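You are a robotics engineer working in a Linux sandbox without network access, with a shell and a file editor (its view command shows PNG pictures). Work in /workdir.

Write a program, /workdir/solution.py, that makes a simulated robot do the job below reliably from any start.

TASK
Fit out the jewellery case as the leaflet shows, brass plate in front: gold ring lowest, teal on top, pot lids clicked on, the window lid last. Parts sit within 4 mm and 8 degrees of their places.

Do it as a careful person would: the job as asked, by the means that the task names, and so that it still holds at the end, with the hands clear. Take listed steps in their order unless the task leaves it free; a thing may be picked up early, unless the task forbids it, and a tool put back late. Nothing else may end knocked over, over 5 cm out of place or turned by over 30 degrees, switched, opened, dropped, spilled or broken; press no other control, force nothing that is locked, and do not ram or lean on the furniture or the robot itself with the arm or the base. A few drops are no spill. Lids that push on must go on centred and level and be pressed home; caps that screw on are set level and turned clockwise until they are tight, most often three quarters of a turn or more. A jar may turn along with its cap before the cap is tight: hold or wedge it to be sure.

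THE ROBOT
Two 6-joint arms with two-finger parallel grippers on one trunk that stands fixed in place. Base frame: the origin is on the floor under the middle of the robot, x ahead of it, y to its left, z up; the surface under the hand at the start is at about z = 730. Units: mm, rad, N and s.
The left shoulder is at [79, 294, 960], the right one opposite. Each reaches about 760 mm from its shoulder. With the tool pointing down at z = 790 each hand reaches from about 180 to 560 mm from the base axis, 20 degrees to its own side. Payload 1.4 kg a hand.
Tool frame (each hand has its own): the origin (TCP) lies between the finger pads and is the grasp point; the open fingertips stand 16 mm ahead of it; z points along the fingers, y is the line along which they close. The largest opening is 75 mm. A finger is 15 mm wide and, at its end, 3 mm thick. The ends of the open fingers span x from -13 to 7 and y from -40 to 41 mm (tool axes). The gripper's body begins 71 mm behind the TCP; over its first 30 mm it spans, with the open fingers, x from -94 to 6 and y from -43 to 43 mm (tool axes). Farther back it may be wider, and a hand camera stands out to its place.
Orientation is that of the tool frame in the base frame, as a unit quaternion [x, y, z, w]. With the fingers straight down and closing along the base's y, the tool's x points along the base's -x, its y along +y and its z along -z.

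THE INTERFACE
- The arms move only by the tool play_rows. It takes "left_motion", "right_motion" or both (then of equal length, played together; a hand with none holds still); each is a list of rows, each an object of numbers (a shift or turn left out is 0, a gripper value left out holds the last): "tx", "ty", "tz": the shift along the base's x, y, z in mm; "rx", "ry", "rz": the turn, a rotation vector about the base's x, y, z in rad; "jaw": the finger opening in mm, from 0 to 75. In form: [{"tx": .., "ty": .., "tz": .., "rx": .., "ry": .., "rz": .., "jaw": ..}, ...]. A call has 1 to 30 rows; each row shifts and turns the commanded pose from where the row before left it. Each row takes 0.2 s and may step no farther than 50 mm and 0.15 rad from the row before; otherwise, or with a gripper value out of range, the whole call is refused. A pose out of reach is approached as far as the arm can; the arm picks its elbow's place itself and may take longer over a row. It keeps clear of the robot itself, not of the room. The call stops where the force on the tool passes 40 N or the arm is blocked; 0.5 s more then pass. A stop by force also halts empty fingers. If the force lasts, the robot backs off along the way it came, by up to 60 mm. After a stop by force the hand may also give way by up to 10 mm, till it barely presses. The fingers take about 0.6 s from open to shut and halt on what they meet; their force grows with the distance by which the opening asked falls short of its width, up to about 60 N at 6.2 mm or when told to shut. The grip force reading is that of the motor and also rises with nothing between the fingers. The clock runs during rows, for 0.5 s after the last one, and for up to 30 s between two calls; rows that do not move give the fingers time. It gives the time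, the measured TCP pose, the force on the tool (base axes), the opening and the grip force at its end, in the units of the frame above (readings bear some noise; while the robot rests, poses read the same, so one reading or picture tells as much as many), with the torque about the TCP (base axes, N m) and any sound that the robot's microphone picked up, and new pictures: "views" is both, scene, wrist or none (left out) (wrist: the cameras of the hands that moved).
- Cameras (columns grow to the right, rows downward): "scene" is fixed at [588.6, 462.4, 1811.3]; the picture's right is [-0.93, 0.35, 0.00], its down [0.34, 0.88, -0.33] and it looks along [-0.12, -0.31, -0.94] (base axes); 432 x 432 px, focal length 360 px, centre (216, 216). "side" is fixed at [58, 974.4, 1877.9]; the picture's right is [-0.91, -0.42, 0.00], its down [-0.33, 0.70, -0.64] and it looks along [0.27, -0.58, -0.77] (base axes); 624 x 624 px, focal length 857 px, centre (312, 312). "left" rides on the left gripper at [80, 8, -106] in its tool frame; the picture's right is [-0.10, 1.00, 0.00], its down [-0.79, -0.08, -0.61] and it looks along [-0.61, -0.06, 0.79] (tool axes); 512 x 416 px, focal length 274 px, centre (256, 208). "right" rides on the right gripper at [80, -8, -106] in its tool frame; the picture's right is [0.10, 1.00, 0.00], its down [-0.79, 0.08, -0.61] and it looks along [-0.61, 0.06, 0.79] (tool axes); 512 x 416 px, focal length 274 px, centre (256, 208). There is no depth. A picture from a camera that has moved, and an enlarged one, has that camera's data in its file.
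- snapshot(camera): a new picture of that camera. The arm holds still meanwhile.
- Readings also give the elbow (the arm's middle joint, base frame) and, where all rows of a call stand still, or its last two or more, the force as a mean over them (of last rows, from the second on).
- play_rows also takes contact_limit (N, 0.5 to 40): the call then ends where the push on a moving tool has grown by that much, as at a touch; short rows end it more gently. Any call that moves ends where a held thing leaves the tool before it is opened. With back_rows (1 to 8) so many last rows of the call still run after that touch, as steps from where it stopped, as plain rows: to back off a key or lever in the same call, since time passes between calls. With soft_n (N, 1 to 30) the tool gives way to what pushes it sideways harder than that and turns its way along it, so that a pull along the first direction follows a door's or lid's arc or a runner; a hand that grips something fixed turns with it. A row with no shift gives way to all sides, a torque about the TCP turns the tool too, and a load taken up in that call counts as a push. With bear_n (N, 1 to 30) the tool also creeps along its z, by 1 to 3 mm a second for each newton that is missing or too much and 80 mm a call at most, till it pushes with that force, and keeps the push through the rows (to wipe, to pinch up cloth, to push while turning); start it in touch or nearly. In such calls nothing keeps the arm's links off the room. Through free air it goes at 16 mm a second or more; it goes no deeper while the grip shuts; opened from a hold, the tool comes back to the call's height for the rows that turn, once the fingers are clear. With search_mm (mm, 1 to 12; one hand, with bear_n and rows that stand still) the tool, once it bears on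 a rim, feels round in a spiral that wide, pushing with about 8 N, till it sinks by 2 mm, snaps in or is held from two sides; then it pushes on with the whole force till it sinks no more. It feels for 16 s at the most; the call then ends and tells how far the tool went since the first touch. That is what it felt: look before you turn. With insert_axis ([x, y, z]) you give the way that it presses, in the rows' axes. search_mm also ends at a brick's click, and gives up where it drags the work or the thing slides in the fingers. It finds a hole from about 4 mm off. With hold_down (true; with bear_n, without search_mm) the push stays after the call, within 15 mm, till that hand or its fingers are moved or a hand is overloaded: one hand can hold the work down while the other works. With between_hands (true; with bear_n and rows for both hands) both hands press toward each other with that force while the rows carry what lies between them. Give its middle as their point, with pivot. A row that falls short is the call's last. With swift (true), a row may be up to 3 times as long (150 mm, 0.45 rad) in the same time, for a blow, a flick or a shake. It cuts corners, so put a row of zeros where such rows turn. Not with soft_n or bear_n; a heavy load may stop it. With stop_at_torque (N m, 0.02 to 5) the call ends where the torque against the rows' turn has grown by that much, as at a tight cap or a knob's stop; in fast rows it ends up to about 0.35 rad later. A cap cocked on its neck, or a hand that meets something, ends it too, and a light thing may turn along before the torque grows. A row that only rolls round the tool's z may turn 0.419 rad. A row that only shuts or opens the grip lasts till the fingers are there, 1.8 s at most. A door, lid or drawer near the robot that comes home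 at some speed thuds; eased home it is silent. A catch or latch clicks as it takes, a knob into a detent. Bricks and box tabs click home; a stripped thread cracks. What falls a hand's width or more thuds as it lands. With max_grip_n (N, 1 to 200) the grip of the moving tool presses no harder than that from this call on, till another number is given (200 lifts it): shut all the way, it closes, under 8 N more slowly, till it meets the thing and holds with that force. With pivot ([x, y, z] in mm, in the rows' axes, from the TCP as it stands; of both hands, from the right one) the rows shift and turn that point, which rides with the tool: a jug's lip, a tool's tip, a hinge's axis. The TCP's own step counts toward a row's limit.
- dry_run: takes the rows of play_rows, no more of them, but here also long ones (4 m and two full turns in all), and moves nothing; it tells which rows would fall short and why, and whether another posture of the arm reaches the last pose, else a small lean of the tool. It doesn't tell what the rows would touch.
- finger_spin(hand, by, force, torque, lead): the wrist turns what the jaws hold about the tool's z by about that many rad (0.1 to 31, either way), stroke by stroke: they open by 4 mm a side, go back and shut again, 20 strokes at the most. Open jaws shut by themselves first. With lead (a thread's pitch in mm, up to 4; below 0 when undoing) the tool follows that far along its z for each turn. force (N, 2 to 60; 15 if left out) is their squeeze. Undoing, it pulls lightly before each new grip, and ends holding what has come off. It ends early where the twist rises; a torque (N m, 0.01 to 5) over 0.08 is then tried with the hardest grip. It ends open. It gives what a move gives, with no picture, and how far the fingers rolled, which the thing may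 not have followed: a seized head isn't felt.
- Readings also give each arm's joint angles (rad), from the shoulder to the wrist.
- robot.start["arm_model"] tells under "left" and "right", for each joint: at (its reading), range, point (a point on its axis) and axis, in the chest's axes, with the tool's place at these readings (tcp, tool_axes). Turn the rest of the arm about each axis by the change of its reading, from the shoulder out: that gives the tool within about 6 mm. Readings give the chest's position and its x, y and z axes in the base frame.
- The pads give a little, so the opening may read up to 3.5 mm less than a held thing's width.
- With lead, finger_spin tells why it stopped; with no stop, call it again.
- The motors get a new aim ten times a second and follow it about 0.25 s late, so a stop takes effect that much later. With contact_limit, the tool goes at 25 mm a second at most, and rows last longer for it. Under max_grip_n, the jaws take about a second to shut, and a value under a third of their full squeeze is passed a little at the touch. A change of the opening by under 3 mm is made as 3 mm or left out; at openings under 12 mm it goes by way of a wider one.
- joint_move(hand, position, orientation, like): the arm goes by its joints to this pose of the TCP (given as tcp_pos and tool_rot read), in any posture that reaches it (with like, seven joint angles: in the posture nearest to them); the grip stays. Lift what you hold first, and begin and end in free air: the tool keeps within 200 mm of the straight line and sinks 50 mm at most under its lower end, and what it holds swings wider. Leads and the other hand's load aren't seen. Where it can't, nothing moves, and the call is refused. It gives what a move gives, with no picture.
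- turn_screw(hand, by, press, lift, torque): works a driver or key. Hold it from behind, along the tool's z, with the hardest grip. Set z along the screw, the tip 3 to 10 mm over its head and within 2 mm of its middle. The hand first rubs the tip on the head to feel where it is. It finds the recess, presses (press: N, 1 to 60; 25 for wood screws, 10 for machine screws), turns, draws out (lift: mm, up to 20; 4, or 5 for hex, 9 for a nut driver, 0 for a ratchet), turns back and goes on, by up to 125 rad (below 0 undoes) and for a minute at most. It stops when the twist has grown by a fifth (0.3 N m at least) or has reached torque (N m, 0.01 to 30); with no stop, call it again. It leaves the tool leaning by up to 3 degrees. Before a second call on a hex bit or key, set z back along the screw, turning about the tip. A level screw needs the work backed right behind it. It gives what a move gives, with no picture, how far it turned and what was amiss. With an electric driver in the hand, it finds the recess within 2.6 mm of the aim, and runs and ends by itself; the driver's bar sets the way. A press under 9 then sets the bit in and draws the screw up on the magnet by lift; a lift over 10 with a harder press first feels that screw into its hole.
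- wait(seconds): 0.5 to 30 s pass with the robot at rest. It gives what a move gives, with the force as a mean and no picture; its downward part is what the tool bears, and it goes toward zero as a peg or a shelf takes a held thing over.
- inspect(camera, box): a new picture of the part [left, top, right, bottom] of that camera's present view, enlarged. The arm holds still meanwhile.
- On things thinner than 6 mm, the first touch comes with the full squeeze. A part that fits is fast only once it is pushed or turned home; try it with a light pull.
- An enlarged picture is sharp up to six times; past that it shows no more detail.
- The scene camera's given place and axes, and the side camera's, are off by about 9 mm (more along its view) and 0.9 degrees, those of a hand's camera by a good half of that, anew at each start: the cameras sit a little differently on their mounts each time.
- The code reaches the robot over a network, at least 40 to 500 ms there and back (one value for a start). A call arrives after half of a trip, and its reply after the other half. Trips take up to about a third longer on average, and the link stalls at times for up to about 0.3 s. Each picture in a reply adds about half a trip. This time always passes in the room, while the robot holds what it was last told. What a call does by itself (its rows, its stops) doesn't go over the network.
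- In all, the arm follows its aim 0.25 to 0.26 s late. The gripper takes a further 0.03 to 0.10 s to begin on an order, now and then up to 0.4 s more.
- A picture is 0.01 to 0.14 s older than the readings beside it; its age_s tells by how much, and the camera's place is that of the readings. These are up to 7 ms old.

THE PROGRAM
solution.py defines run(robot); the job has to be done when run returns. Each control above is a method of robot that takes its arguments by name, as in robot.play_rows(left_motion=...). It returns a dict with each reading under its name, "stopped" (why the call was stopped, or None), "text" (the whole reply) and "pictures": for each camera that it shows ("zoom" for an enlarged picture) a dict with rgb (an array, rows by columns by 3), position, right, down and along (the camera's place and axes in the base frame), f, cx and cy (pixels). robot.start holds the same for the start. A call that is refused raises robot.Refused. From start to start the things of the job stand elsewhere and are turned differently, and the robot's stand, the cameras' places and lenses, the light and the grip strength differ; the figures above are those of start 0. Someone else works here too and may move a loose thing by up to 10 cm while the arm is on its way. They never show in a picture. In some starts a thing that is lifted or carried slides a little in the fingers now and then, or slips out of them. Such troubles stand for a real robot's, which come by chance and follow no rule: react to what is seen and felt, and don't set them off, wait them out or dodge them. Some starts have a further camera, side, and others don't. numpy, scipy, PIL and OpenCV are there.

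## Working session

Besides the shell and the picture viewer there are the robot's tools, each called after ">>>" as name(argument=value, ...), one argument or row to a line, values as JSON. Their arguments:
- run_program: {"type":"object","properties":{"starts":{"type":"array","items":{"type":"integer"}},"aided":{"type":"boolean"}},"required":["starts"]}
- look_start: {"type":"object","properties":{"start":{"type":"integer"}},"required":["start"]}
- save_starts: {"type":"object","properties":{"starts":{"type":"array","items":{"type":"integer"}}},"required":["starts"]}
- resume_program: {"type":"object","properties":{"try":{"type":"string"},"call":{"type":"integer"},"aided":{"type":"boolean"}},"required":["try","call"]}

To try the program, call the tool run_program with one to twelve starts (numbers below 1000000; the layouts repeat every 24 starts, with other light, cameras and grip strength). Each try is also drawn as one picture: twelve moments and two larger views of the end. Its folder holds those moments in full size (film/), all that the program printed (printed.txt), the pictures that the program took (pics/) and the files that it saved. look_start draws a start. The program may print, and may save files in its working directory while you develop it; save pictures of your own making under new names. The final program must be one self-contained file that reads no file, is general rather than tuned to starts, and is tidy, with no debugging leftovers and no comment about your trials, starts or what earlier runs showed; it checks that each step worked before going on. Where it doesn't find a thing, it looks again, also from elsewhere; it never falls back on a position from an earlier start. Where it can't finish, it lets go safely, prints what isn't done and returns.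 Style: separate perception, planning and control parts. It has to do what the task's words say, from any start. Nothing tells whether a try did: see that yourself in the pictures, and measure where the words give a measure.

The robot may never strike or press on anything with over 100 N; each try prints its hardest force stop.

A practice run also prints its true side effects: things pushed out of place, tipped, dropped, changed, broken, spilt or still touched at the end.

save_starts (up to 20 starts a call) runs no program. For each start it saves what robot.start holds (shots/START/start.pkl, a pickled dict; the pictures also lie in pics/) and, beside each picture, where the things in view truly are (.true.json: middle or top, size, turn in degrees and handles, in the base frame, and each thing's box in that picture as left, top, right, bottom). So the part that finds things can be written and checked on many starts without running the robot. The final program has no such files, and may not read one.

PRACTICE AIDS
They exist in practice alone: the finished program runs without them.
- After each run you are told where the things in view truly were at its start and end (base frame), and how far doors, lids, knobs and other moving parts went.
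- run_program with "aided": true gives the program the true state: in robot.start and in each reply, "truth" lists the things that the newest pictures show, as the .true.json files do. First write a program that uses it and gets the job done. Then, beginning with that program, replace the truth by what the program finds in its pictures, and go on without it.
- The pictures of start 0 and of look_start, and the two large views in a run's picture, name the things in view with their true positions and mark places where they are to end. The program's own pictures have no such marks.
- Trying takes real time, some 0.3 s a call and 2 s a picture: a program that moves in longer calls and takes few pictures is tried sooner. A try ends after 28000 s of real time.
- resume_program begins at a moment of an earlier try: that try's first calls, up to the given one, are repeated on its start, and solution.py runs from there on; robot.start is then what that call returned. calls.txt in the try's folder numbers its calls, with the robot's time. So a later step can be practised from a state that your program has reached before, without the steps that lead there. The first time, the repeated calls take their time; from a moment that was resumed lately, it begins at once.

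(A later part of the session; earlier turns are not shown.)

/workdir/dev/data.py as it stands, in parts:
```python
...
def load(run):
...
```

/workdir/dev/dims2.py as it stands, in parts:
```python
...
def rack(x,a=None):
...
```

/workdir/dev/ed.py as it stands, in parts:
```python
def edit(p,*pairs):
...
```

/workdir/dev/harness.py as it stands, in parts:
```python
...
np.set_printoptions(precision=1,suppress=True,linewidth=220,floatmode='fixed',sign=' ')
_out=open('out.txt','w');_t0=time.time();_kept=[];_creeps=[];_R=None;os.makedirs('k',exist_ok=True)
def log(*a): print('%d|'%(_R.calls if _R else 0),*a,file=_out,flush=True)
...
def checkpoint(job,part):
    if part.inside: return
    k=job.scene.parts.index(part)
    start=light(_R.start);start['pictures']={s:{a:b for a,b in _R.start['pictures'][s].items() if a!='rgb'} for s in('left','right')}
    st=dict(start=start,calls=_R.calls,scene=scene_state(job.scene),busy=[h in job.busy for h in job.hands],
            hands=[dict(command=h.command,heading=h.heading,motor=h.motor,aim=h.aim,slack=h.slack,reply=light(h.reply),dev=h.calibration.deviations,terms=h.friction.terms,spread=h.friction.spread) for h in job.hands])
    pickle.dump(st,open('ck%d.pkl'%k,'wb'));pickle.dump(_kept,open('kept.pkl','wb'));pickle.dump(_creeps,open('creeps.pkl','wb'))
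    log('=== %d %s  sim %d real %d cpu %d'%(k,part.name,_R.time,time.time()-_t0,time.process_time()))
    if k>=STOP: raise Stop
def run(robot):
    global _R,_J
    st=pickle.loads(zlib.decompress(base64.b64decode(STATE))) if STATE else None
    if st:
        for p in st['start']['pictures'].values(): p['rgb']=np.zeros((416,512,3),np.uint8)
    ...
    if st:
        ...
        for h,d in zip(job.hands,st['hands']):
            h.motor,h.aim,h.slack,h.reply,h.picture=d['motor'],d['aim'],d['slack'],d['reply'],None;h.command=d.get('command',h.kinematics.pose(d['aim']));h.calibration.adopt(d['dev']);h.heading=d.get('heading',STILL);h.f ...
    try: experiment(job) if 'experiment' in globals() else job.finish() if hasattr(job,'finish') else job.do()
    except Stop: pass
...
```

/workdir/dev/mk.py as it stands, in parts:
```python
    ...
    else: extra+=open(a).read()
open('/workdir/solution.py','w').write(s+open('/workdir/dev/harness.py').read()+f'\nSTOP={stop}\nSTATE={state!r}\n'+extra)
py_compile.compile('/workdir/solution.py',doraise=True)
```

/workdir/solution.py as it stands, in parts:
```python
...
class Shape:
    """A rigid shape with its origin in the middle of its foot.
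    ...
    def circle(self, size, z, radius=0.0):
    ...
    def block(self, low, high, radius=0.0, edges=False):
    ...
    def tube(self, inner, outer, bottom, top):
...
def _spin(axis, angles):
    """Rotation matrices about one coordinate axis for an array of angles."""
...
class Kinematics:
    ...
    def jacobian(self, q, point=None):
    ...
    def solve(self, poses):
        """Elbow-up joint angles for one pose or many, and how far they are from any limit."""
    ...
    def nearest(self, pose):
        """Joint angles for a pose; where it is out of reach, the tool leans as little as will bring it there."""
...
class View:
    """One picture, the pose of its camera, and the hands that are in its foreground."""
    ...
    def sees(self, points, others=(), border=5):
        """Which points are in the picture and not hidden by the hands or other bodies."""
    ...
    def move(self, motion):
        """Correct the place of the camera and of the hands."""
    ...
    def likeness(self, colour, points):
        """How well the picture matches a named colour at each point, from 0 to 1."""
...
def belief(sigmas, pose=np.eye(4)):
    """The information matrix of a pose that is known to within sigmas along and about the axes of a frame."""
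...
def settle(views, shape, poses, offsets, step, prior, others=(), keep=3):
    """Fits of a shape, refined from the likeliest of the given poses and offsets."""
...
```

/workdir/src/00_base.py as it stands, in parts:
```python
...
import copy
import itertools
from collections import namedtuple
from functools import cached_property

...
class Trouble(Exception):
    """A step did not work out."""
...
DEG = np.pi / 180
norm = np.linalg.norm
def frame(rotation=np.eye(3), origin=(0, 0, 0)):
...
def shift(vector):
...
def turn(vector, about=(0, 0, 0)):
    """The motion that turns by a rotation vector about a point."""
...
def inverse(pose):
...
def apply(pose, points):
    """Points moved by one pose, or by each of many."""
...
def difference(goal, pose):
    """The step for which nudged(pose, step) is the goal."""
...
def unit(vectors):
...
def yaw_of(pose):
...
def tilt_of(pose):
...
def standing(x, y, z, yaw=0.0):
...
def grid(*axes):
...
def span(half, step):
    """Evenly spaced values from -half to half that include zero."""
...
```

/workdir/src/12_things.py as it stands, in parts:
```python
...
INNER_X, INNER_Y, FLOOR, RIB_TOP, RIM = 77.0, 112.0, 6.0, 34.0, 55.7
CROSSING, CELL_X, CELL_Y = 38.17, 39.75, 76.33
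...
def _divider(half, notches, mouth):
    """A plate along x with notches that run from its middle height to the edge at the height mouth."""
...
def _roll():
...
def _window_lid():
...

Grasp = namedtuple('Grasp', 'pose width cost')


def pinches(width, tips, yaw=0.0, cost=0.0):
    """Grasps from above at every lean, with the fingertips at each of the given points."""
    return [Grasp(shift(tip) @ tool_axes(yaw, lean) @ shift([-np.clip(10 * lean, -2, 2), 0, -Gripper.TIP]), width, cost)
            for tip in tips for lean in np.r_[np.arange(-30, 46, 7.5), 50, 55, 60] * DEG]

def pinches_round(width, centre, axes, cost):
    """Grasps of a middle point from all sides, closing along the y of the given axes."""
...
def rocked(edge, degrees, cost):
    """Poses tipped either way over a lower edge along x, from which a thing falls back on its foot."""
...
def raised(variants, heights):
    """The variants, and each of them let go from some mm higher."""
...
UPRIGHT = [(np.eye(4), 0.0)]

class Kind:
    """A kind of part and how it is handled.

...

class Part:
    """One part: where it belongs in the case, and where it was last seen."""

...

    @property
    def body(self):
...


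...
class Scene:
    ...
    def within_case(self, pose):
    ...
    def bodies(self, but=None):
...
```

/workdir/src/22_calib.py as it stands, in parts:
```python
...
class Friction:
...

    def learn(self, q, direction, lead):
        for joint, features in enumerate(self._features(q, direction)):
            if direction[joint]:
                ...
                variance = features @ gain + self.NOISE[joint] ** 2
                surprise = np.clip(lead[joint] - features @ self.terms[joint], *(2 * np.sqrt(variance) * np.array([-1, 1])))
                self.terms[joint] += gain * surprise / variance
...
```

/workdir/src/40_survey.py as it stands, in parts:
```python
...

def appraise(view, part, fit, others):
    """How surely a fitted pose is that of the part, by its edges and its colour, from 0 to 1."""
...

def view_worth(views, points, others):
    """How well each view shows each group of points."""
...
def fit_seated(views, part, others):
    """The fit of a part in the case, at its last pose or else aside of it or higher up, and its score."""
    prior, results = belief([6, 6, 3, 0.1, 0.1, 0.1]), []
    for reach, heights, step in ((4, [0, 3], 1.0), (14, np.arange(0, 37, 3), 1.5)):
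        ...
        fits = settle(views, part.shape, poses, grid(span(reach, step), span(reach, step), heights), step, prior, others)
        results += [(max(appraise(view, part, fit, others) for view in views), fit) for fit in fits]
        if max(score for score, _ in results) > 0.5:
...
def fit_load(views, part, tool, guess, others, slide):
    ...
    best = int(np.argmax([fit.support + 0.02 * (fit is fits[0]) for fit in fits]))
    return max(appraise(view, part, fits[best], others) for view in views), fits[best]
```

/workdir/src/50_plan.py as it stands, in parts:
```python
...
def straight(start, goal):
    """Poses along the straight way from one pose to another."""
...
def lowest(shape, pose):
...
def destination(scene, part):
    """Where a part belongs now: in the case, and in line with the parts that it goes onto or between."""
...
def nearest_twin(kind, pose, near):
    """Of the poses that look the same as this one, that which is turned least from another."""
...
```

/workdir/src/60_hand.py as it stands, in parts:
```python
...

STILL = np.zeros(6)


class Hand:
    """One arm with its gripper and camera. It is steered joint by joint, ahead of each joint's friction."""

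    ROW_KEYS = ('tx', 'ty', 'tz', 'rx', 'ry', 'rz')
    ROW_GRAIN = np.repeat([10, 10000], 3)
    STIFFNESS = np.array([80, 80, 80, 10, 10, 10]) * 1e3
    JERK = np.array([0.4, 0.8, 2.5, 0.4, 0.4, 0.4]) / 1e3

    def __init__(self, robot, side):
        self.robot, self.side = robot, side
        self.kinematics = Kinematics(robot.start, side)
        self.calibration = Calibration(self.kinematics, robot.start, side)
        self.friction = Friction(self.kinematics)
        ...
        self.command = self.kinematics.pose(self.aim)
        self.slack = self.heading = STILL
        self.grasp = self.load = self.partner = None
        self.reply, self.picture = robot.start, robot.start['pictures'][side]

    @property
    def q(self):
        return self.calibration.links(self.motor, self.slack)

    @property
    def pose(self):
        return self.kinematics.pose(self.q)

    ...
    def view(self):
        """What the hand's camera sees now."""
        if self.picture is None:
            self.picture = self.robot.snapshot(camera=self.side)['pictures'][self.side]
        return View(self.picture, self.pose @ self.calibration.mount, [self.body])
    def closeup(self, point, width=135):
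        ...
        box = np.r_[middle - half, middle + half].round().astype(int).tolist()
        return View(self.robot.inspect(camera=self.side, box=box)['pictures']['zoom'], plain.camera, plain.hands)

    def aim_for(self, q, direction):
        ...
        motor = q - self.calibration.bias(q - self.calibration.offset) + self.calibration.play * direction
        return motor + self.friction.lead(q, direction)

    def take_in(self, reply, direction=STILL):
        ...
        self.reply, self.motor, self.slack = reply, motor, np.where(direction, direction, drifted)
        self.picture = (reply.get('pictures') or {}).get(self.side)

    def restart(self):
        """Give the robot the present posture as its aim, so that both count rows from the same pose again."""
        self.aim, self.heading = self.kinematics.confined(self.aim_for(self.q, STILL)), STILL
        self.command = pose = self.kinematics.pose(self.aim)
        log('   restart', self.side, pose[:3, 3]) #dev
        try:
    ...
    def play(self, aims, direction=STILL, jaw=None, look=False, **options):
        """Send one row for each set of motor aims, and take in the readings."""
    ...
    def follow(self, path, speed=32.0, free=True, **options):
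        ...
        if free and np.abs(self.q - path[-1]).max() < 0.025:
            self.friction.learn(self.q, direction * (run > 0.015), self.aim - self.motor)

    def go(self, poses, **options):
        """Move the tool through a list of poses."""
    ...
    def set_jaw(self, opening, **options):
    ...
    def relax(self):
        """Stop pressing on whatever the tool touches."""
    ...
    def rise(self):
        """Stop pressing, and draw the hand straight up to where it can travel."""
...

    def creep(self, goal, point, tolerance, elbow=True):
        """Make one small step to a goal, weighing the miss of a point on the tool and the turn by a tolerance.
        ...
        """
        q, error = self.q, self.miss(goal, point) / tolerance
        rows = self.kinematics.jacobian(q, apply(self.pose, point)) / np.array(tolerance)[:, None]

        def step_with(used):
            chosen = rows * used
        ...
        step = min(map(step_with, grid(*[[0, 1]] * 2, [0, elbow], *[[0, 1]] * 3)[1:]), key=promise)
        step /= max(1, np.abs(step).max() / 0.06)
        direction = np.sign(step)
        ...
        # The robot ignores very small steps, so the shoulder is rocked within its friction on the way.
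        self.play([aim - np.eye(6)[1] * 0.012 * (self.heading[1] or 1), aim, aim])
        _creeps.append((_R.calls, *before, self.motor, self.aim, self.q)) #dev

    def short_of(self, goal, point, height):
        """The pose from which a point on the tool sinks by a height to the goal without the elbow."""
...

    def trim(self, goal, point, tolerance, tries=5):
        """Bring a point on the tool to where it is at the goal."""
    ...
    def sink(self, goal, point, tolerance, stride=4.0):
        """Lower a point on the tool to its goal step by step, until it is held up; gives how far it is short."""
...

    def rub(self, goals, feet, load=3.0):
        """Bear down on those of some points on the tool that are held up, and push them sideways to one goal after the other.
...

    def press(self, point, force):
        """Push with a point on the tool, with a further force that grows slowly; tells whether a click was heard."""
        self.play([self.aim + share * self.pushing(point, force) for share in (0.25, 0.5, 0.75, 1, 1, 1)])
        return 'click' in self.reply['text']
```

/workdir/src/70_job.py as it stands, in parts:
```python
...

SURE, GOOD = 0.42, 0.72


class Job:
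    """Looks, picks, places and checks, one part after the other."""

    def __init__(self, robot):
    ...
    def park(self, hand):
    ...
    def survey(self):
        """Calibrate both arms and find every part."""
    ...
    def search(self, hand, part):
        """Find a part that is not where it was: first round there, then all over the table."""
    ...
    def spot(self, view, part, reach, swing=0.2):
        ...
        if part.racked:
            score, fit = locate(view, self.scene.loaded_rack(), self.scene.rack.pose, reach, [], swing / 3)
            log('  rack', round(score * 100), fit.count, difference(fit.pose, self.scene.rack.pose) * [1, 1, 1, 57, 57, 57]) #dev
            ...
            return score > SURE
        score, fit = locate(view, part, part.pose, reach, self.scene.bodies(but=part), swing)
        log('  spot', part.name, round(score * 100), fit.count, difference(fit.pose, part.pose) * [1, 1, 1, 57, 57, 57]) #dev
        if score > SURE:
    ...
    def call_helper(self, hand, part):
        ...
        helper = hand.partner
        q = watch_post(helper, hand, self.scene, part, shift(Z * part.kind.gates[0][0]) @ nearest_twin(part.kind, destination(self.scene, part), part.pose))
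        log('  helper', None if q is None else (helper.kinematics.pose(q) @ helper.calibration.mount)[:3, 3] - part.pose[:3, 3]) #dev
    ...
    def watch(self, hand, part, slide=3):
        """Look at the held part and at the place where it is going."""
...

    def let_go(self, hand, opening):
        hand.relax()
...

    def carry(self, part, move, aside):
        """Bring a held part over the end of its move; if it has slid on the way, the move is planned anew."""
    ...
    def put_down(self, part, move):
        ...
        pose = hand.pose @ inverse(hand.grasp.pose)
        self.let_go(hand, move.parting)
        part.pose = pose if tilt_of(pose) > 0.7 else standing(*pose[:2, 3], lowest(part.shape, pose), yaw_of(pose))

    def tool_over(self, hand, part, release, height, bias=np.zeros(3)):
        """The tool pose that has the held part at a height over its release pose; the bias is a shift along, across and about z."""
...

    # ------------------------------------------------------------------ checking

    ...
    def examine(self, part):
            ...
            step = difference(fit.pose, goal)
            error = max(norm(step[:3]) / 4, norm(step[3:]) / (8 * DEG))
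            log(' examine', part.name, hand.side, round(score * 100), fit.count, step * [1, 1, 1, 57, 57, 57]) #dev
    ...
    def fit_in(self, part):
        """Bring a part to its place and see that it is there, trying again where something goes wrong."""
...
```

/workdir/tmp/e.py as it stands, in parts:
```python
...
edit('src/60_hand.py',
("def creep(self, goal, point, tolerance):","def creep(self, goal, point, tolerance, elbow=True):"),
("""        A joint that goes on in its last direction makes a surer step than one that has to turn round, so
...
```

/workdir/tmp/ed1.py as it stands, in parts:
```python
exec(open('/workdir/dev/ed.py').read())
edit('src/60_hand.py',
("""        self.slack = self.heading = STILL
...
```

```bash
cd /workdir && cat > tmp/c5.py <<'E'
import pickle,numpy as np
np.set_printoptions(precision=1,suppress=True,linewidth=200,sign=' ',floatmode='fixed')
for r in('030_start1','030_start2'):
    rec=pickle.load(open(f'runs/{r}/rec.pkl','rb'))
    for tag,m0,t,m1,aims in rec:
        if tag.startswith('hop1 0.014'): print(r[-1],tag,(t-m0)[1]*1e3//1,(m1-m0)*1e3)
E
python3 tmp/c5.py; grep -n "def destination" -A12 src/50_plan.py; grep -n "^def \|^class \|^[A-Z_]* = " src/50_plan.py src/30_view.py src/10_shapes.py; grep -n "gates\|\.play\|\.feet\|tolerance" src/50_plan.py; grep -h -B8 -A3 "snap" runs/024_start9/out.txt | cut -c1-150 | head -50
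```

```text
1 hop1 0.014 14.0 [-0.3  6.7  0.1 -0.0  0.3 -0.2]
1 hop1 0.014 14.0 [-0.2  9.5  2.2 -0.6  0.1 -0.1]
1 hop1 0.014 -15.0 [ -0.4 -16.5  -0.9   0.4  -0.8   0.1]
1 hop1 0.014 -15.0 [ -0.7 -13.7  -3.0   0.9  -0.0  -0.2]
1 hop1 0.014 14.0 [ 0.1  5.0  1.2 -0.4  0.4  0.6]
1 hop1 0.014 14.0 [ 0.1  7.0  2.3 -1.2 -0.3 -0.6]
1 hop1 0.014 -15.0 [ -0.3 -13.4  -2.8   1.7  -1.2   0.0]
1 hop1 0.014 -15.0 [ -0.2 -19.1   1.6   0.4   0.0  -0.1]
1 hop1 0.014 14.0 [-0.5  2.5  1.8 -0.4 -0.4  0.6]
1 hop1 0.014 14.0 [ 0.5  5.5 -1.9 -0.2  0.4 -0.5]
2 hop1 0.014 14.0 [ 0.3  1.5  1.1  0.4 -0.5 -0.5]
2 hop1 0.014 14.0 [ 0.0  0.9 -1.0  1.3  0.4  0.5]
2 hop1 0.014 -15.0 [  0.2 -19.9   1.0  -2.1  -0.7  -0.4]
2 hop1 0.014 -15.0 [ 0.1 -9.5  2.7 -1.7  2.5 -0.2]
2 hop1 0.014 14.0 [-0.6  6.9 -0.2  0.5 -1.7 -0.1]
2 hop1 0.014 14.0 [-0.3  6.6  0.4 -0.2 -0.3  0.6]
2 hop1 0.014 -15.0 [ -0.8 -13.0   1.7  -0.7   1.4  -0.2]
2 hop1 0.014 -15.0 [ -0.7 -23.2   3.5  -2.5   0.1  -1.1]
2 hop1 0.014 14.0 [ 0.1  5.4  1.6  0.6 -1.1  0.8]
2 hop1 0.014 14.0 [ 0.7  0.4 10.8 -0.8 -0.2  0.2]
215:def destination(scene, part):
216-    """Where a part belongs now: in the case, and in line with the parts that it goes onto or between."""
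217-    place = part.place.copy()
218-    if part.onto:
219-        place[:2, 3] = np.mean([apply(inverse(scene.case) @ other.pose, 28 * Z)[:2] for other in part.onto], axis=0)
220-    return scene.case @ place
221-
222-
223-def nearest_twin(kind, pose, near):
224-    """Of the poses that look the same as this one, that which is turned least from another."""
225-    if kind.round:
226-        return pose @ turn(Z * yaw_of(inverse(pose) @ near))
227-    return min(pose @ kind.twins, key=lambda twin: norm(difference(twin, near)[3:]))
src/50_plan.py:5:CRUISE = MAT + 74
src/50_plan.py:9:def bearing(hand, point):
src/50_plan.py:14:def view_poses(hand, point, distances, leans, scene, floor=CRUISE):
src/50_plan.py:27:def sight(cameras, spots):
src/50_plan.py:35:def lookout(hand, scene, spots, known=(), floor=CRUISE + 10):
src/50_plan.py:50:def clearance(limbs, others):
src/50_plan.py:54:def watch_post(helper, hand, scene, part, pose):
src/50_plan.py:77:def calibration_tour(hand, scene, count):
src/50_plan.py:89:def straight(start, goal):
src/50_plan.py:96:def route(hand, goal, scene, load=np.zeros((0, 3))):
src/50_plan.py:111:def posture_costs(hand, tools):
src/50_plan.py:120:def crowding_costs(tools, opening, scene, part, ground):
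src/50_plan.py:140:def release_opening(width):
src/50_plan.py:144:def pick_openings(width):
src/50_plan.py:149:def release_openings(width):
src/50_plan.py:154:def repeat_costs(hand, tools, part):
src/50_plan.py:163:def grasp_table(hand, scene, part, grasps, variants, openings, ground):
src/50_plan.py:182:def lowest(shape, pose):
src/50_plan.py:186:def pick_variants(part):
src/50_plan.py:199:def halts(hands, scene, part):
src/50_plan.py:215:def destination(scene, part):
src/50_plan.py:223:def nearest_twin(kind, pose, near):
src/50_plan.py:230:def hover_over(tool, load=np.zeros((0, 3))):
src/50_plan.py:237:def order_by_reach(hands, scene):
src/50_plan.py:248:def find_blocker(hands, scene, part):
src/50_plan.py:260:def plan_move(hands, scene, part, holder=None, aside=False):
src/30_view.py:7:OPPONENT = np.array([[0.33, 0.34, 0.33], [0.8, -0.8, 0], [0.35, 0.35, -0.7]], np.float32)
src/30_view.py:10:COLOURS = {'pink': (-27, 17, (0.22, 0.85), (0.15, 2)), 'blue': (226, 20, (0.36, 2), (0.1, 2)),
src/30_view.py:18:def _edge_weight(contrast):
src/30_view.py:22:class View:
src/30_view.py:130:def belief(sigmas, pose=np.eye(4)):
src/30_view.py:136:def refine(views, shape, pose, prior, others=(), expected=None, reaches=(7, 4, 3, 2.5)):
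src/30_view.py:159:def sweep(views, shape, poses, offsets, step, others=(), keep=3):
src/30_view.py:173:def settle(views, shape, poses, offsets, step, prior, others=(), keep=3):
src/10_shapes.py:4:class Shape:
src/10_shapes.py:104:def _box_distance(beyond):
src/10_shapes.py:109:def _crossing(points, eye, low, high):
src/10_shapes.py:116:def _ray_depth(shape, points, eye):
src/10_shapes.py:126:class Body:
src/10_shapes.py:146:class Assembly:
src/10_shapes.py:168:class Gripper:
428|    sink 1.8 [-0.2  0.1 -1.8 -5.7 -8.8 -4.0] 5.9
429|    sink 1.2 [ -0.0   0.1  -1.2  -5.3 -10.0   0.9] 5.4
431|   case 60 1683 [-0.3 -0.2 -0.6 -1.4  0.4  2.9]
432|   case 64 464 [  1.8  -0.6   0.4  -3.0 -11.8  -4.1]
432|   load 50 345 [-0.2 -0.1  0.1 -4.5  2.0  1.1] gap 42.5
432|   onto 72 163 [ 0.0  0.0  0.1  4.6 -3.5 -0.1]
432|   seated [  0.3   0.3   0.6   8.6  14.3   0.1]
433|   pressed [-0.2 -0.2 -1.1 -1.1  1.7 -4.4] [-2.0 -1.3 11.4]
434|    TEXT None ['heard: snap']
434|   pressed [-0.5 -0.5 -3.5 -3.6  4.0 -5.1] [-3.6 -3.0 18.4]
435|   pressed [-1.4 -1.6 -6.2 -7.8  7.7 -5.6] [-0.3  0.1 24.8]
436|   pressed [ -3.2  -3.6 -14.6 -18.9  17.4  -5.6] [  0.2   1.2  28.6]
--
476|    sink 4.1 [-0.7  0.4 -0.1 21.4 20.4  1.4] -0.9
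477|    sink 1.5 [ 0.5 -0.3 -1.5 20.1 18.1  1.4] 5.0
478|    sink 1.0 [ 0.7 -0.5 -1.0 19.3 16.8  3.2] 6.2
480|   case 69 1727 [-0.6  0.3 -0.9  0.8  2.3  0.2]
481|   case 42 652 [-0.0  0.3  1.2  1.7  3.8 -9.6]
481|   load 52 337 [-0.3 -0.1  0.5  4.5  4.0  0.0] gap 42.5
481|   onto 71 85 [-0.2  0.2 -0.1  3.7 -2.0  0.0]
481|   seated [  0.3  -0.1   0.3 -21.8 -13.2   0.0]
482|    TEXT None ['heard: snap']
482|   pressed [-0.2  0.3 -1.3  1.4  2.2 -4.1] [  0.2   0.4  13.2]
483|   pressed [-0.3  0.4 -2.1  1.4  2.2 -4.1] [ 0.3 -0.7 18.7]
484|   pressed [-0.5  0.5 -3.3  1.9  3.2 -4.1] [-0.8 -0.3 26.8]
```

```bash
cd /workdir && cp -r src src_v1 && cat dev/ed.py && sed -n 54,76p src/50_plan.py && sed -n 186,198p src/50_plan.py && sed -n 228,301p src/50_plan.py
```

```text
def edit(p,*pairs):
    p='/workdir/'+p;s=open(p).read()
    for a,b in pairs:
        if isinstance(a,tuple):
            i=s.index(a[0]);j=s.index(a[1],i) if a[1] else len(s);s=s[:i]+b+s[j:]
        else:
            assert a in s,(p,a);s=s.replace(a,b)
    open(p,'w').write(s)
def watch_post(helper, hand, scene, part, pose):
    """A posture, clear of the working hand, from which the helper best sees what that hand's camera cannot of a held part."""
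    tool, middle = pose @ hand.grasp.pose, apply(pose, part.shape.core.mean(0))
    working = np.vstack([hand.kinematics.limbs(q) for q in (hand.q, hand.kinematics.solve(shift(-30 * Z) @ tool)[0])])
    q, cameras = view_poses(helper, middle, [270, 330, 400, 480], np.arange(-0.1, 1.1, 0.15), scene, CRUISE + 5)
    way = unit(cameras[:, :3, 3] - middle)
    merit = (0.25 + np.abs(way @ tool[:3, 1])) * np.minimum(way[:, 2] / 0.5, 1) / norm(cameras[:, :3, 3] - middle, axis=1) ** 0.5
    core = apply(pose, part.shape.core)
    blockers = [Body(Gripper(hand.gap), tool), Body(CASE, scene.case)]
    options = []
    for k in np.argsort(-merit):
        if clearance(helper.kinematics.limbs(q[k]), working) > 55:
            view = View(helper.robot.start['pictures'][helper.side], cameras[k], [Body(Gripper(75), helper.kinematics.pose(q[k]))])
            options.append((merit[k] * view.sees(core, blockers, 15).mean(), k))
            if len(options) == 40:
                break
    for _, k in sorted(options, reverse=True):
        path = helper.kinematics.solve(np.array(route(helper, helper.kinematics.pose(q[k]), scene)))[0]
        if min(clearance(helper.kinematics.limbs(each), working) for each in path) > 45:
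            return q[k]
    return None


def pick_variants(part):
    """The part's pose, and for light blocks and racked dividers also poses into which closing fingers will ease it."""
    variants = [(part.pose, 0.0)]
    if part.kind in (ROLL, PILLOW) and not part.inside:
        centre = apply(part.pose, [0, 0, 18])
        variants += [(turn(Z * angle * DEG, centre) @ part.pose, 0.22 * abs(angle)) for angle in (10, -10, 20, -20)]
        if tilt_of(part.pose) < 0.5:
            variants += [(part.pose @ turn(X * angle * DEG, 20 * Z), 0.25 * abs(angle)) for angle in (8, -8, 14, -14)]
    if part.racked:
        variants += [(part.pose @ turn(X * angle * DEG, 4 * Z), 0.15 * abs(angle)) for angle in (4, -4, 7, -7)]
    return variants




def hover_over(tool, load=np.zeros((0, 3))):
    """The tool pose raised until the hand and its load are clear of everything on the table."""
    points = apply(tool, np.vstack([Gripper(75).skin(), load]))
    levels = np.where(stand_room(points * [1, 1, 0]) < 15, STAND_TOP + 15, CRUISE)
    return shift(Z * max(0, (levels - points[:, 2]).max())) @ tool


def order_by_reach(hands, scene):
    """Within the leaflet's step for the soft parts and the post, take the near ones first: they are in the way of the far."""
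    slots = [k for k, part in enumerate(scene.parts) if part.kind in (POST, PILLOW, ROLL)]
    places = [part.place for part in scene.parts if part.kind is ROLL]
    ordered = sorted((scene.parts[k] for k in slots), key=lambda part: min(norm(part.pose[:3, 3] - hand.kinematics.base) for hand in hands))
    for k, part in zip(slots, ordered):
        scene.parts[k], part.place = part, places.pop(0) if part.kind is ROLL else part.place
    rolls = [part for part in ordered if part.kind is ROLL]
    rolls[-1].onto = rolls[:-1]


def find_blocker(hands, scene, part):
    """The loose part without which an arm could take this one, if there is any."""
    loose = [other for other in scene.parts if other is not part and not other.inside and other.kind.radius < 50 and other.pose is not None]
    loose.sort(key=lambda other: norm(other.pose[:3, 3] - part.pose[:3, 3]))
    trial = copy.copy(scene)
    for count, other in enumerate(loose[:5], 1):
        trial.parts = [each for each in scene.parts if each not in loose[:count]]
        if plan_move(hands, trial, part):
            return other
    return None


def plan_move(hands, scene, part, holder=None, aside=False):
    """The next move on the cheapest way of a part to its place: straight there, or to a halt for a new grasp.

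    If a hand holds the part already, the move goes on from the grip that it has. A part that is only to be
    put aside goes to a halt. Gives None where there is no way.
    """
    def tables(variants, openings, ground):
        return [np.array(column) for column in zip(*(grasp_table(hand, scene, part, grasps, variants, openings, ground) for hand in hands))]

    grasps = part.kind.grasps + ([holder.grasp] if holder else [])
    goal, own = destination(scene, part), np.array([grasp.cost for grasp in grasps])
    pick, starts, openings = tables(pick_variants(part), pick_openings, lowest(part.shape, part.pose))
    if holder:
        pick[:] = np.inf
        pick[hands.index(holder), -1] = 0
    onward, releases, partings = tables([(goal @ pose, cost) for pose, cost in part.kind.releases], release_openings, MAT)
    halting = np.zeros(onward.shape, bool)
    if not np.isfinite(pick.min()):
        return None
    if aside or (part.kind.radius < 50 and (pick + own + onward).min() > onward.min() + 4.5):
        rests = part.kind.rests if part.kind is ROLL and tilt_of(part.pose) > 0.5 else part.kind.rests[:1]
        tipped = UPRIGHT + (rocked((0, 10.5, 0), (12, 20), 0.1) if len(rests) > 1 else [])
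        stops = []
        for spot, rest in itertools.product(halts(hands, scene, part), rests):
            upright = tilt_of(rest) < 0.1
            for yaw in [0] if part.kind.round else np.arange(0, 180 if upright else 360, 30) * DEG:
                pose = standing(*spot, yaw) @ rest
                put = tables([(pose @ change, cost) for change, cost in (tipped if upright else UPRIGHT)], release_openings, MAT)
                stops.append((put, tables([(pose, 0.0)], pick_openings, MAT)[0]))
        for _ in rests:
            known = np.zeros(onward.shape) if aside else onward.copy()
            onward[aside] = np.inf
            for (put, poses, gaps), again in stops:
                via = put + 3 + (again + own + known).min()
                better = via < onward
                onward[better], releases[better], partings[better], halting[better] = via[better], poses[better], gaps[better], True
    total = pick + own + onward
    best = np.unravel_index(total.argmin(), total.shape)
    if not np.isfinite(total[best]):
        return None
    return Move(hands[best[0]], grasps[best[1]], inverse(part.pose) @ starts[best], openings[best],
                releases[best] if halting[best] else inverse(goal) @ releases[best], partings[best], halting[best], total[best])
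```

```bash
cd /workdir && cat > tmp/e1.py <<'E'
exec(open('/workdir/dev/ed.py').read())
edit('src/12_things.py',
("Grasp = namedtuple('Grasp', 'pose width cost')\n","""Grasp = namedtuple('Grasp', 'pose width cost')

# A height at which a part can catch on something. A narrow gate has a play, which tells how well the part
# has to be lined up there (along its x and y, and about z), and a dip, by which its near side goes ahead.
Gate = namedtuple('Gate', 'height play dip', defaults=(None, 0))
AT_RIM = Gate(RIM - FLOOR)
"""),
(("class Kind:","class Part:"),'''def rim_points(radius):
    return [apply(turn(Z * angle), radius * X) for angle in np.arange(8) * np.pi / 4]


class Kind:
    """A kind of part and how it is handled.

    order: into how many equal turns about z its symmetry divides.
    play: how well it has to be lined up on its way down: along its x and y, and about z.
    releases: poses, relative to its place, in which it may be let go, each with a cost.
    rests: the ways it may lie on the table.
    wobble: how far it may lean there.
    watched: whether the other hand's camera is to watch it go in.
    feet: the points on which it catches.
    weight: in N, where that matters to the arm.
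    """

    def __init__(self, shape, order, grasps=(), gates=(), play=None, releases=UPRIGHT, rests=(np.eye(4),),
                 wobble=0.02, squeeze=30, watched=False, feet=((0, 0, 0),), weight=0.0):
        self.shape, self.grasps, self.gates, self.play, self.releases = shape, grasps, gates, play, releases
        self.rests, self.wobble, self.squeeze, self.watched, self.round = rests, wobble, squeeze, watched, order > 2
        self.feet, self.weight = np.array(feet, float), weight
        self.twins = np.array([turn(Z * 2 * np.pi * k / order) for k in range(order)])
        self.radius = norm(shape.ridges[:, :2], axis=1).max() + shape.ridges[:, 6].max() * (not self.round)

    @property
    def snug(self):
        """Whether the place itself guides the part over the last few mm."""
        return self not in (PILLOW, ROLL)

    @property
    def stride(self):
        """The length of the steps in which the part is lowered."""
        return 4.5 if self.watched or self is ROLL else 7.0

    @property
    def tolerance(self):
        """How exactly the part is to be lined up: along and about the axes of the base."""
        tilt = 0.12 if self is RING else np.clip(0.7 / self.radius, 0.006, 0.02)
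        return np.array([*self.play[:2], 1.0, tilt, tilt, min(self.play[2], 0.1)])


LONG_DIVIDER = Kind(_divider(111.5, [CROSSING, -CROSSING], 34), 2,
                    pinches(5, [(0, 0, 19)]) + pinches(5, [(x, 0, 19) for x in (18, -18)], cost=0.3)
                    + pinches(5, [(x, 0, 19) for x in (58, -58)], cost=1.5),
                    [Gate(RIM - FLOOR, (0.3, 1.5, 0.012), 1.2), Gate(RIB_TOP - FLOOR, (1.2, 0.3, 0.003))], (0.5, 0.5, 0.004),
                    UPRIGHT + [(shift(Z * (28 - 1 / (angle * DEG))) @ turn(X * sign * angle * DEG), angle)
                               for angle in (2.5, 4, 5.5, 7, 9) for sign in (1, -1)],
                    squeeze=55, watched=True, feet=[(110, 0, 0), (-110, 0, 0)], weight=0.2)
SHORT_DIVIDER = Kind(_divider(76.5, [0], 0), 2, pinches(5, [(x, 0, 19) for x in (17, -17, 24, -24)]),
                     [Gate(RIM - FLOOR, (0.5, 1.5, 0.015), 1.5), Gate(RIB_TOP - FLOOR), Gate(17)], (0.7, 0.4, 0.005),
                     squeeze=55, watched=True, feet=[(75, 0, 0), (-75, 0, 0)])
PILLOW = Kind(Shape().block((-31, -22, 0), (31, 22, 36.2), 10.4, edges=True), 2,
              pinches(44, [(0, 0, 16)]) + pinches(62, [(0, 0, 18)], np.pi / 2, cost=0.5)
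              + pinches(44, [(-8, 0, 21)], cost=2) + pinches(62, [(0, -3, 21)], np.pi / 2, cost=2.5),
              [AT_RIM], (1.0, 1.0, 0.02), raised(UPRIGHT + rocked((0, 11.6, 10.4), (8, 16, 24), 0.08), (6, 12, 18)), wobble=0.08)
ROLL = Kind(_roll(), 2,
            pinches(21, [(0, 0, 18), (0, 0, 22)]) + pinches(21, [(x, 0, 20) for x in (12, -12)], cost=0.3)
            + pinches(21, [(-20, 0, 21)], cost=1.5) + pinches(71, [(0, -2, 23), (0, -2, 27)], np.pi / 2, cost=4)
            + pinches_round(71, (0, 0, 17), turn(Z * np.pi / 2), 3) + pinches_round(36, (0, 0, 18), turn(X * np.pi / 2), 1),
            [AT_RIM, Gate(34)], (0.7, 0.7, 0.012), raised(UPRIGHT + rocked((0, 10.5, 0), (8, 13, 18), 0.06), (4, 8, 12, 16)),
            (np.eye(4), shift([0, 18, 10.5]) @ turn(X * np.pi / 2)), 0.08)
AT_SEAT = Gate(3, (0.6, 0.5, 9), 0.9)
POST = Kind(Shape().tube(0, 22, 0, 7.5).tube(0, 7.5, 7.5, 40).circle(21.9, 7.4).circle(21.9, 0.1).circle(7.5, 7.5).circle(4.4, 44),
            24, pinches(15, [(0, 0, 22)]), [AT_RIM, AT_SEAT], (0.7, 0.7, 9),
            rests=(np.eye(4), turn(X * 0.26)), wobble=0.08, feet=rim_points(22))
RING = Kind(Shape().tube(9, 12, 0.7, 8.3).circle(12, 8.3).circle(12, 0.7).circle(9, 8.3).circle(9, 0.7),
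            24, pinches(24, [(0, 0, 2.8)]), [Gate(37)], (0.9, 0.9, 9), raised(UPRIGHT, (4, 8, 12)))
POT = Kind(Shape().tube(19, 22, 0, 32).tube(0, 21, 0, 3).circle(22, 31.8).circle(19, 31.8).circle(22, 0),
           24, pinches(44, [(0, 0, 16), (0, 0, 21)]), [AT_RIM, AT_SEAT], (0.7, 0.7, 9), feet=rim_points(22))
POT_LID = Kind(Shape().tube(0, 22, 6, 14).tube(0, 18.2, 0, 6).circle(22, 13.9).circle(22, 6).circle(18.1, 0.4).circle(6.6, 14),
               24, pinches(44, [(0, 0, 7.8)]), [Gate(6, (0.7, 0.35, 9), 1.8)], (0.5, 0.5, 9),
               squeeze=55, watched=True, feet=rim_points(18.2))
WINDOW_LID = Kind(_window_lid(), 2, [grasp for yaw in np.arange(12) * np.pi / 12 for grasp in pinches(22.8, [(0, 0, 26)], yaw)],
                  [Gate(7, (0.5, 0.5, 0.004), 1.8)], (0.6, 0.6, 0.004),
                  squeeze=55, watched=True, feet=grid([76, -76], [111, -111], [0]), weight=2.0)


'''))
edit('src/50_plan.py',
("def hover_over(",'''def entry(hand, kind, pose, gate):
    """A part's pose tipped so that its near side enters a gate first, and weights that turn a miss there into shares of the play."""
    outward = unit((pose[:3, 3] - hand.kinematics.base) * [1, 1, 0])
    arms = kind.feet @ pose[:3, :3].T * [1, 1, 0]
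    reach = arms @ outward
    spin = np.linalg.lstsq(np.cross(arms, Z), gate.dip * reach / max(reach.max(), 15), rcond=1e-3)[0]
    axes = _spin(2, np.arctan2(outward[1], outward[0]) if kind.round else yaw_of(pose))
    tilts = 0.9 / np.maximum(np.abs(kind.feet[:, 1::-1]).max(0), 28)
    return turn(spin, pose[:3, 3]) @ pose, np.kron(np.eye(2), axes.T) / np.r_[gate.play[:2], 1, tilts, gate.play[2]][:, None]


def hover_over('''))
edit('src/60_hand.py',
("STILL = np.zeros(6)\n",'''STILL = np.zeros(6)
SHOULDER = np.eye(6)[1]


def surest_step(rows, error, allowed, scatter):
    """The joint step, with some of the allowed joints, that promises the least error given the scatter of a step."""
    def step_with(used):
        chosen = rows * used
        return np.linalg.solve(chosen.T @ chosen + np.eye(6) / 0.1 ** 2, chosen.T @ error)

    def promise(step):
        return np.sum((error - rows @ step) ** 2) + np.sum((rows * scatter(step) * (step != 0)) ** 2)

    return min(map(step_with, grid(*[range(1 + each) for each in allowed])[1:]), key=promise)
'''),
("""    JERK = np.array([0.4, 0.8, 2.5, 0.4, 0.4, 0.4]) / 1e3
""","""    JERK = np.array([0.4, 0.8, 2.5, 0.4, 0.4, 0.4]) / 1e3
    HOP_SCATTER = np.array([1.2, 4, 5, 1.5, 1, 1]) / 1e3
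    KICK = np.array([4, 9, 0, 0, 4, 3]) / 1e3
"""),
("""        self.slack = self.heading = STILL
""","""        self.slack = self.heading = STILL
        self.kicks = {sign: self.KICK.copy() for sign in (1, -1)}
        self.snapped = False
"""),
("""        return motor + self.friction.lead(q, direction)
""","""        return motor + self.lead(q, direction)

    def lead(self, q, direction):
        \"\"\"How far the aims must be ahead of the motors, for friction and for the weight of the held part.\"\"\"
        lifting = self.kinematics.jacobian(q)[2] * self.load.kind.weight / self.STIFFNESS if self.load else 0
        return self.friction.lead(q, direction) + lifting
"""),
("""        self.picture = (reply.get('pictures') or {}).get(self.side)
""","""        self.picture = (reply.get('pictures') or {}).get(self.side)
        self.listen(reply)

    def listen(self, reply):
        self.snapped |= bool(re.search('^heard:.*(snap|click)', reply['text'], re.MULTILINE))
        return reply
"""),
("self.robot.snapshot(camera=self.side)[","self.listen(self.robot.snapshot(camera=self.side))["),
("        return View(self.robot.inspect(camera=self.side, box=box)['pictures']['zoom'], plain.camera, plain.hands)",
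 "        return View(self.listen(self.robot.inspect(camera=self.side, box=box))['pictures']['zoom'], plain.camera, plain.hands)"),
("""            self.friction.learn(self.q, direction * (run > 0.015), self.aim - self.motor)
""","""            if self.load and self.load.kind.weight > 1: log('   leads', direction * (run > 0.015), 1e3 * (self.aim - self.motor - self.lead(self.q, direction)), self.kinematics.jacobian(self.q)[2] / 80) #dev
            self.friction.learn(self.q, direction * (run > 0.015), self.aim - self.motor - self.lead(self.q, direction))
"""),
(("        q, error = self.q, self.miss(goal, point) / tolerance","        step /= max(1"),"""        q, error = self.q, self.miss(goal, point) / tolerance
        rows = self.kinematics.jacobian(q, apply(self.pose, point)) / np.array(tolerance)[:, None]
        step = surest_step(rows, error, [1] * 6, lambda each: self.JERK + 0.6 * self.friction.NOISE * (np.sign(each) != self.heading))
"""),
("def creep(self, goal, point, tolerance, elbow=True):","def creep(self, goal, point, tolerance):"),
("aim - np.eye(6)[1] * 0.012","aim - SHOULDER * 0.012"),
(("    def short_of(","    def trim("),'''    def hop(self, step):
        """Turn joints by small angles, one after the other and each from rest, while friction holds the others."""
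        direction, start = np.sign(step), self.motor
        stroke = step + self.calibration.play * (direction - self.slack) * np.abs(direction)
        kicks = np.where(direction > 0, self.kicks[1], -self.kicks[-1])
        rest = start + self.lead(self.q, STILL)
        driven = start + stroke + self.lead(self.q, direction) + kicks
        aims = [rest]
        for joint in np.eye(6, dtype=bool)[direction != 0]:
            rest = rest + stroke * joint
            aims += [np.where(joint, driven, rest)] * 3 + [rest]
        self.heading = STILL
        self.play(aims)
        _hops.append((_R.calls, self.side, step, stroke, self.motor - start, kicks)) #dev
        made = (self.motor - start) * direction
        shortfall = np.clip(np.abs(stroke) - made, -0.006, 0.006) + 0.002 * (made < 0.25 * np.abs(stroke))
        for sign, learnt in self.kicks.items():
            learnt += 0.55 * shortfall * (direction == sign) * (1 - SHOULDER)
            learnt.clip(self.KICK - 0.011, self.KICK + 0.011, out=learnt)

    def poise(self, goal, point, weights, tolerance, height):
        """Hold a point on the tool at a height from which the shoulder alone will swing it to a goal.

        The weights turn the miss that it would have there into shares of what is allowed. The last corrections are
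        made without the shoulder and the elbow, which cannot make fine steps. Tells whether none was needed.
        """
        q = self.kinematics.nearest(goal)
        start = self.kinematics.pose(q + SHOULDER * height / self.kinematics.jacobian(q, apply(goal, point))[2, 1])
        for count in range(6):
            miss, rows = self.miss(start, point), self.kinematics.jacobian(self.q, apply(self.pose, point))
            at_goal = weights @ (np.eye(6) - np.outer(rows[:, 1], np.eye(6)[2]) / rows[2, 1])
            error, effects = at_goal @ miss, at_goal @ rows
            log('   poise', error, '%.1f' % miss[2]) #dev
            if np.abs(error).max() < (1 if count else 1.3) and -5 < miss[2] < 1.2:
                return count == 0
            step = surest_step(effects, error, [1, 0, 0, 1, 1, 1], lambda _: self.HOP_SCATTER)
            lack = miss[2] - rows[2] @ step
            if np.abs(error - effects @ step).max() < 0.85 and np.abs(step).max() < 0.03:
                self.hop(step + SHOULDER * lack / rows[2, 1] * (not -5 < lack < 1.2))
            else:
                self.creep(start, point, tolerance)
        return False

    def swing(self, point, level):
        """Lower a point on the tool to a level by the shoulder alone, until it is held up; gives how far it is short."""
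        for extra in (0, 0.004, 0.009):
            here = apply(self.pose, point)
            if here[2] < level + 1.2:
                break
            self.hop(SHOULDER * ((level - here[2]) / self.kinematics.jacobian(self.q, here)[2, 1] + extra))
        return apply(self.pose, point)[2] - level

'''),
(("    def rub(",None),'''    def press(self, point, force):
        """Push with a point on the tool, with a further force that grows slowly."""
        change = self.kinematics.jacobian(self.q, point)[:3].T @ force / self.STIFFNESS
        self.play([self.aim + share * change for share in (0.25, 0.5, 0.75, 1, 1, 1)])
'''))
edit('src/00_base.py',("import itertools\n","import itertools\nimport re\n"))
edit('src/22_calib.py',("    def learn(self, q, direction, lead):\n",'    def learn(self, q, direction, excess):\n        """Take in by how much the leads of the moving joints were larger than expected."""\n'),
("np.clip(lead[joint] - features @ self.terms[joint], *","np.clip(excess[joint], *"))
edit('src/40_survey.py',
(("def appraise(","def view_worth"),'''def appraise(view, part, fit, others, doubt):
    """How surely a fitted pose is that of the part, from 0 to 1: by its edges, less a doubt if the colour is wrong."""
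    core = apply(fit.pose, part.shape.core)
    seen = view.sees(core, others, border=1)
    if seen.sum() < 5:
        return 0.0
    colour = view.likeness(part.colour, core[seen]).mean()
    return fit.support * fit.count / (fit.count + 8) * (1 - doubt * max(0.0, 1 - colour / 0.7))


def locate(view, part, guess, reach, others, swing=0.0, doubt=1.0):
    """The best fit of a part that rests within so many mm and rad of a guess, and its score."""
    scale, size = view.scale(guess[:3, 3]), part.kind.radius
    step = max(1.5 / scale, reach / 14)
    centre = apply(guess, part.shape.core.mean(0))
    poses = [turn(Z * yaw, centre) @ guess for yaw in span(swing * (not part.kind.round or tilt_of(guess) > 0.15), 2.5 * step / size)]
    prior = belief([10, 10, 4, part.kind.wobble, part.kind.wobble, 0.15])
    fits = settle([view], part.shape, poses, grid(span(reach, step), span(reach, step), span(4, 4)), step, prior, others)
    return max(((appraise(view, part, fit, others, doubt), fit) for fit in fits), key=lambda item: item[0])


'''),
("appraise(view, part, fit, others) for view in views), fit) for","appraise(view, part, fit, others, GLARE) for view in views), fit) for"),
("appraise(view, part, fits[best], others) for","appraise(view, part, fits[best], others, GLARE) for"),
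("    prior, results = belief([6, 6, 3, 0.1, 0.1, 0.1]), []","    lean = 0.03 if part.kind.round else 0.1\n    prior, results = belief([6, 6, 3, lean, lean, 0.1]), []"),
("def appraise(","# Glare can wash a colour out, so it counts for little where a part is expected anyway.\nGLARE = 0.3\n\n\ndef appraise("))
edit('src/70_job.py',
("SURE, GOOD = 0.42, 0.72\n","""SURE, GOOD = 0.42, 0.72

# A part is lined up this far over a gate; after each catch it is aimed with the next of these shifts.
HEADROOM = 3.2
AIMS = np.array([(0, 0), (0, 0), (0.5, 0.4), (-0.5, -0.4), (0.5, -0.4), (-0.5, 0.4), (0, 0), (1, 0), (-1, 0), (0, 0.9), (0, -0.9)])
"""),
("self.scene.rack.pose, reach, [], swing / 3)","self.scene.rack.pose, reach, [], swing / 3, GLARE)"),
("self.scene.bodies(but=part), swing)\n","self.scene.bodies(but=part), swing, GLARE)\n"),
("part.kind.gates[0][0]","part.kind.gates[0].height"),
(("    def let_go(","    def carry("),'''    def let_go(self, hand, opening, pose):
        """Open the fingers on a part that will come to rest at a pose, and draw the hand up."""
        part, hand.grasp, hand.load = hand.load, None, None
        part.pose, part.inside = pose, self.scene.within_case(pose)
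        hand.relax()
        hand.set_jaw(opening)
        hand.rise()

'''),
("""        self.let_go(hand, move.parting)
        part.pose = pose if tilt_of(pose) > 0.7 else standing(*pose[:2, 3], lowest(part.shape, pose), yaw_of(pose))
""","""        self.let_go(hand, move.parting, pose if tilt_of(pose) > 0.7 else standing(*pose[:2, 3], lowest(part.shape, pose), yaw_of(pose)))
"""),
(("    def tool_over(","    # ------------------------------------------------------------------ checking"),'''    def pose_over(self, part, release, height, aim=(0, 0)):
        """The pose at a height over a part's release pose, shifted by an aim along and across its place."""
        goal = nearest_twin(part.kind, destination(self.scene, part) @ release, part.pose)
        return shift((self.scene.case @ part.place)[:3, :3] @ np.r_[aim, height]) @ goal

    def line_up(self, hand, part, pose):
        """Bring a held part to a pose close by."""
        tool = pose @ hand.grasp.pose
        log('  line up', hand.miss(tool, hand.foot) * [1, 1, 1, 1e3, 1e3, 1e3]) #dev
        if norm(hand.miss(tool, hand.foot)[:3]) > 4:
            hand.go(straight(hand.pose, tool), speed=8, free=False)
        hand.trim(tool, hand.foot, part.kind.tolerance, 3)

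    def thread(self, hand, part, release, gate, aim):
        """Line a held part up finely and swing it into a narrow gate; tells whether it seems to be in."""
        for _ in range(5):
            pose, weights = entry(hand, part.kind, self.pose_over(part, release, gate.height, aim), gate)
            if hand.poise(pose @ hand.grasp.pose, hand.foot, weights, part.kind.tolerance, HEADROOM + gate.dip):
                break
            self.watch(hand, part)
        depth = np.clip(gate.height - gate.dip, 1.5, 4)
        short = hand.swing(hand.foot, pose[2, 3] - depth)
        log('  swung %.1f of %.1f' % (depth - short, depth), weights @ hand.miss(pose @ hand.grasp.pose, hand.foot), hand.force[2]) #dev
        return short < depth + 0.5

    def work_past(self, hand, part, release, gate, below):
        """Lower a held part through a gate to a height below it, lining it up anew for as long as it catches."""
        kind = part.kind
        for count, aim in enumerate(AIMS):
            if gate.play:
                entered = self.thread(hand, part, release, gate, aim)
            else:
                entered = True
                if count:
                    self.line_up(hand, part, self.pose_over(part, release, gate.height + HEADROOM + 2, aim))
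                    self.watch(hand, part)
                self.line_up(hand, part, self.pose_over(part, release, gate.height + HEADROOM, aim))
            if entered:
                hand.sink(self.pose_over(part, release, below, aim) @ hand.grasp.pose, hand.foot, kind.tolerance, kind.stride)
            self.watch(hand, part)
            heights = apply(part.pose, kind.feet)[:, 2] - self.pose_over(part, release, 0)[2, 3]
            log('  GATE', part.name, round(gate.height), 'try', count, 'to %.1f: %.1f %.1f' % (below, heights.mean(), heights.max()), difference(part.pose, self.pose_over(part, release, 0)) * [1, 1, 1, 1e3, 1e3, 1e3]) #dev
            if heights.mean() < max(below, 0) + 3.2 and (not gate.play or heights.max() < gate.height - 0.7):
                return
        raise Trouble(f'the {part.name} does not go in')

    def insert(self, part, move):
        """Lower a held part to its place, gate by gate, and let go of it there."""
        hand, kind = move.hand, part.kind
        floor = lowest(part.shape, move.release)
        gates = [gate._replace(height=gate.height - floor) for gate in kind.gates if gate.height > floor] + [Gate(0)] * (not kind.snug)
        stops = [gate.height + gate.dip + HEADROOM for gate in gates] + [-1]
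        pose = self.pose_over(part, move.release, stops[0] + 1)
        self.line_up(hand, part, entry(hand, kind, pose, gates[0])[0] if gates[0].play else pose)
        self.watch(hand, part)
        hand.snapped = False
        for gate, below in zip(gates, stops[1:]):
            self.work_past(hand, part, move.release, gate, below)
        if kind is POT_LID:
            self.click_on(hand, part)
        self.let_go(hand, move.parting, nearest_twin(kind, destination(self.scene, part), part.pose))

    def click_on(self, hand, part):
        """Press a pot lid harder and harder until it snaps in."""
        for _ in range(4):
            if not hand.snapped:
                hand.press(part.pose[:3, 3], -Z * 5.5)
                log('  pressed', difference(hand.pose, part.pose @ hand.grasp.pose) * [1, 1, 1, 1e3, 1e3, 1e3], hand.force) #dev
        if not hand.snapped:
            raise Trouble(f'the {part.name} did not click')

'''),
("            error = max(norm(step[:3]) / 4,","            error = max(norm([*step[:2], max(step[2], 0)]) / 4,"))
edit('src/60_hand.py',("    @property\n    def force(self):",'''    @property
    def foot(self):
        """The middle of the held part's underside, in the tool frame."""
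        return inverse(self.grasp.pose)[:3, 3]

    @property
    def force(self):'''))
edit('dev/harness.py',("_creeps=[];","_creeps=[];_hops=[];"),("pickle.dump(_creeps,open('creeps.pkl','wb'))","pickle.dump(_hops,open('hops.pkl','wb'))"),
("hands=[dict(command","hands=[dict(kicks=h.kicks,command"),("h.heading=d.get(","h.kicks=d.get('kicks',h.kicks);h.heading=d.get("))
E
python3 tmp/e1.py && sed -i '/_creeps.append/d;/before = (self.side, self.heading/d' src/60_hand.py && cat > exp/e17.py <<'E'

def experiment(job):
    job.survey()
    sc=job.scene
    for part in sc.parts:
        if part.kind in (POT,POT_LID,WINDOW_LID):
            checkpoint(job,part);job.fit_in(part)
    for hand in list(job.busy): job.park(hand)
E
python3 dev/mk.py exp/e17.py && python3 -m pyflakes solution.py 2>/dev/null | head; cat dev/lib.py | head -30
```

```text
import glob,pickle,sys,time,json
for _f in sorted(glob.glob('/workdir/src/*.py')): exec(compile(open(_f).read(),_f,'exec'))
def log(*a): print(*a)
np.set_printoptions(precision=1,suppress=True,linewidth=200)
def draw(view,items,k=2,box=None):
    im=cv2.resize(np.ascontiguousarray(view.rgb[:,:,::-1]),None,fx=k,fy=k,interpolation=cv2.INTER_CUBIC)
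    for o in items:
        for p in (o.pixels if hasattr(o,'pixels') else o): cv2.circle(im,tuple(int(round(((c+.5)*k-.5)*16)) for c in p),14,(0,255,255),-1,cv2.LINE_AA,4)
    if box is not None:
        b=(np.array(box)*k).astype(int).clip(0);im=im[b[1]:b[3],b[0]:b[2]]
    return im
def mont(ims,cols,f='/workdir/tmp/m.png',w=None):
    if w: ims=[cv2.resize(i,(w,max(1,i.shape[0]*w//i.shape[1])),interpolation=cv2.INTER_AREA if w<i.shape[1] else cv2.INTER_CUBIC) for i in ims]
    H=max(i.shape[0] for i in ims);W=max(i.shape[1] for i in ims)
    ims=[np.pad(i,((0,H-i.shape[0]+2),(0,W-i.shape[1]+2),(0,0))) for i in ims]
    while len(ims)%cols: ims.append(ims[0]*0)
    cv2.imwrite(f,np.vstack([np.hstack(ims[i:i+cols]) for i in range(0,len(ims),cols)]))
def label(im,t):
    im=np.ascontiguousarray(im);cv2.putText(im,t,(3,14),0,.5,(0,0,0),3);cv2.putText(im,t,(3,14),0,.5,(255,255,255),1);return im
def bundle(make,x0,xsig,groups,iters=4,reach=3,log=print):
    """groups: list of dict(views=[(view,arg,others)],pose,expected,prior); make(x,arg)->Shape"""
    x=np.array(x0,float);n=len(x);xsig=np.array(xsig,float)
    for it in range(iters):
        rc=reach[it] if np.ndim(reach) else reach
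        H=np.diag(xsig**-2);b=H@(np.array(x0)-x);parts=[];res=[]
        for g in groups:
            A=[];T=[];W=[]
            for v,arg,others in g['views']:
                o=v.outline(make(x,arg),g['pose'],others)
                if len(o.points)<5: continue
```

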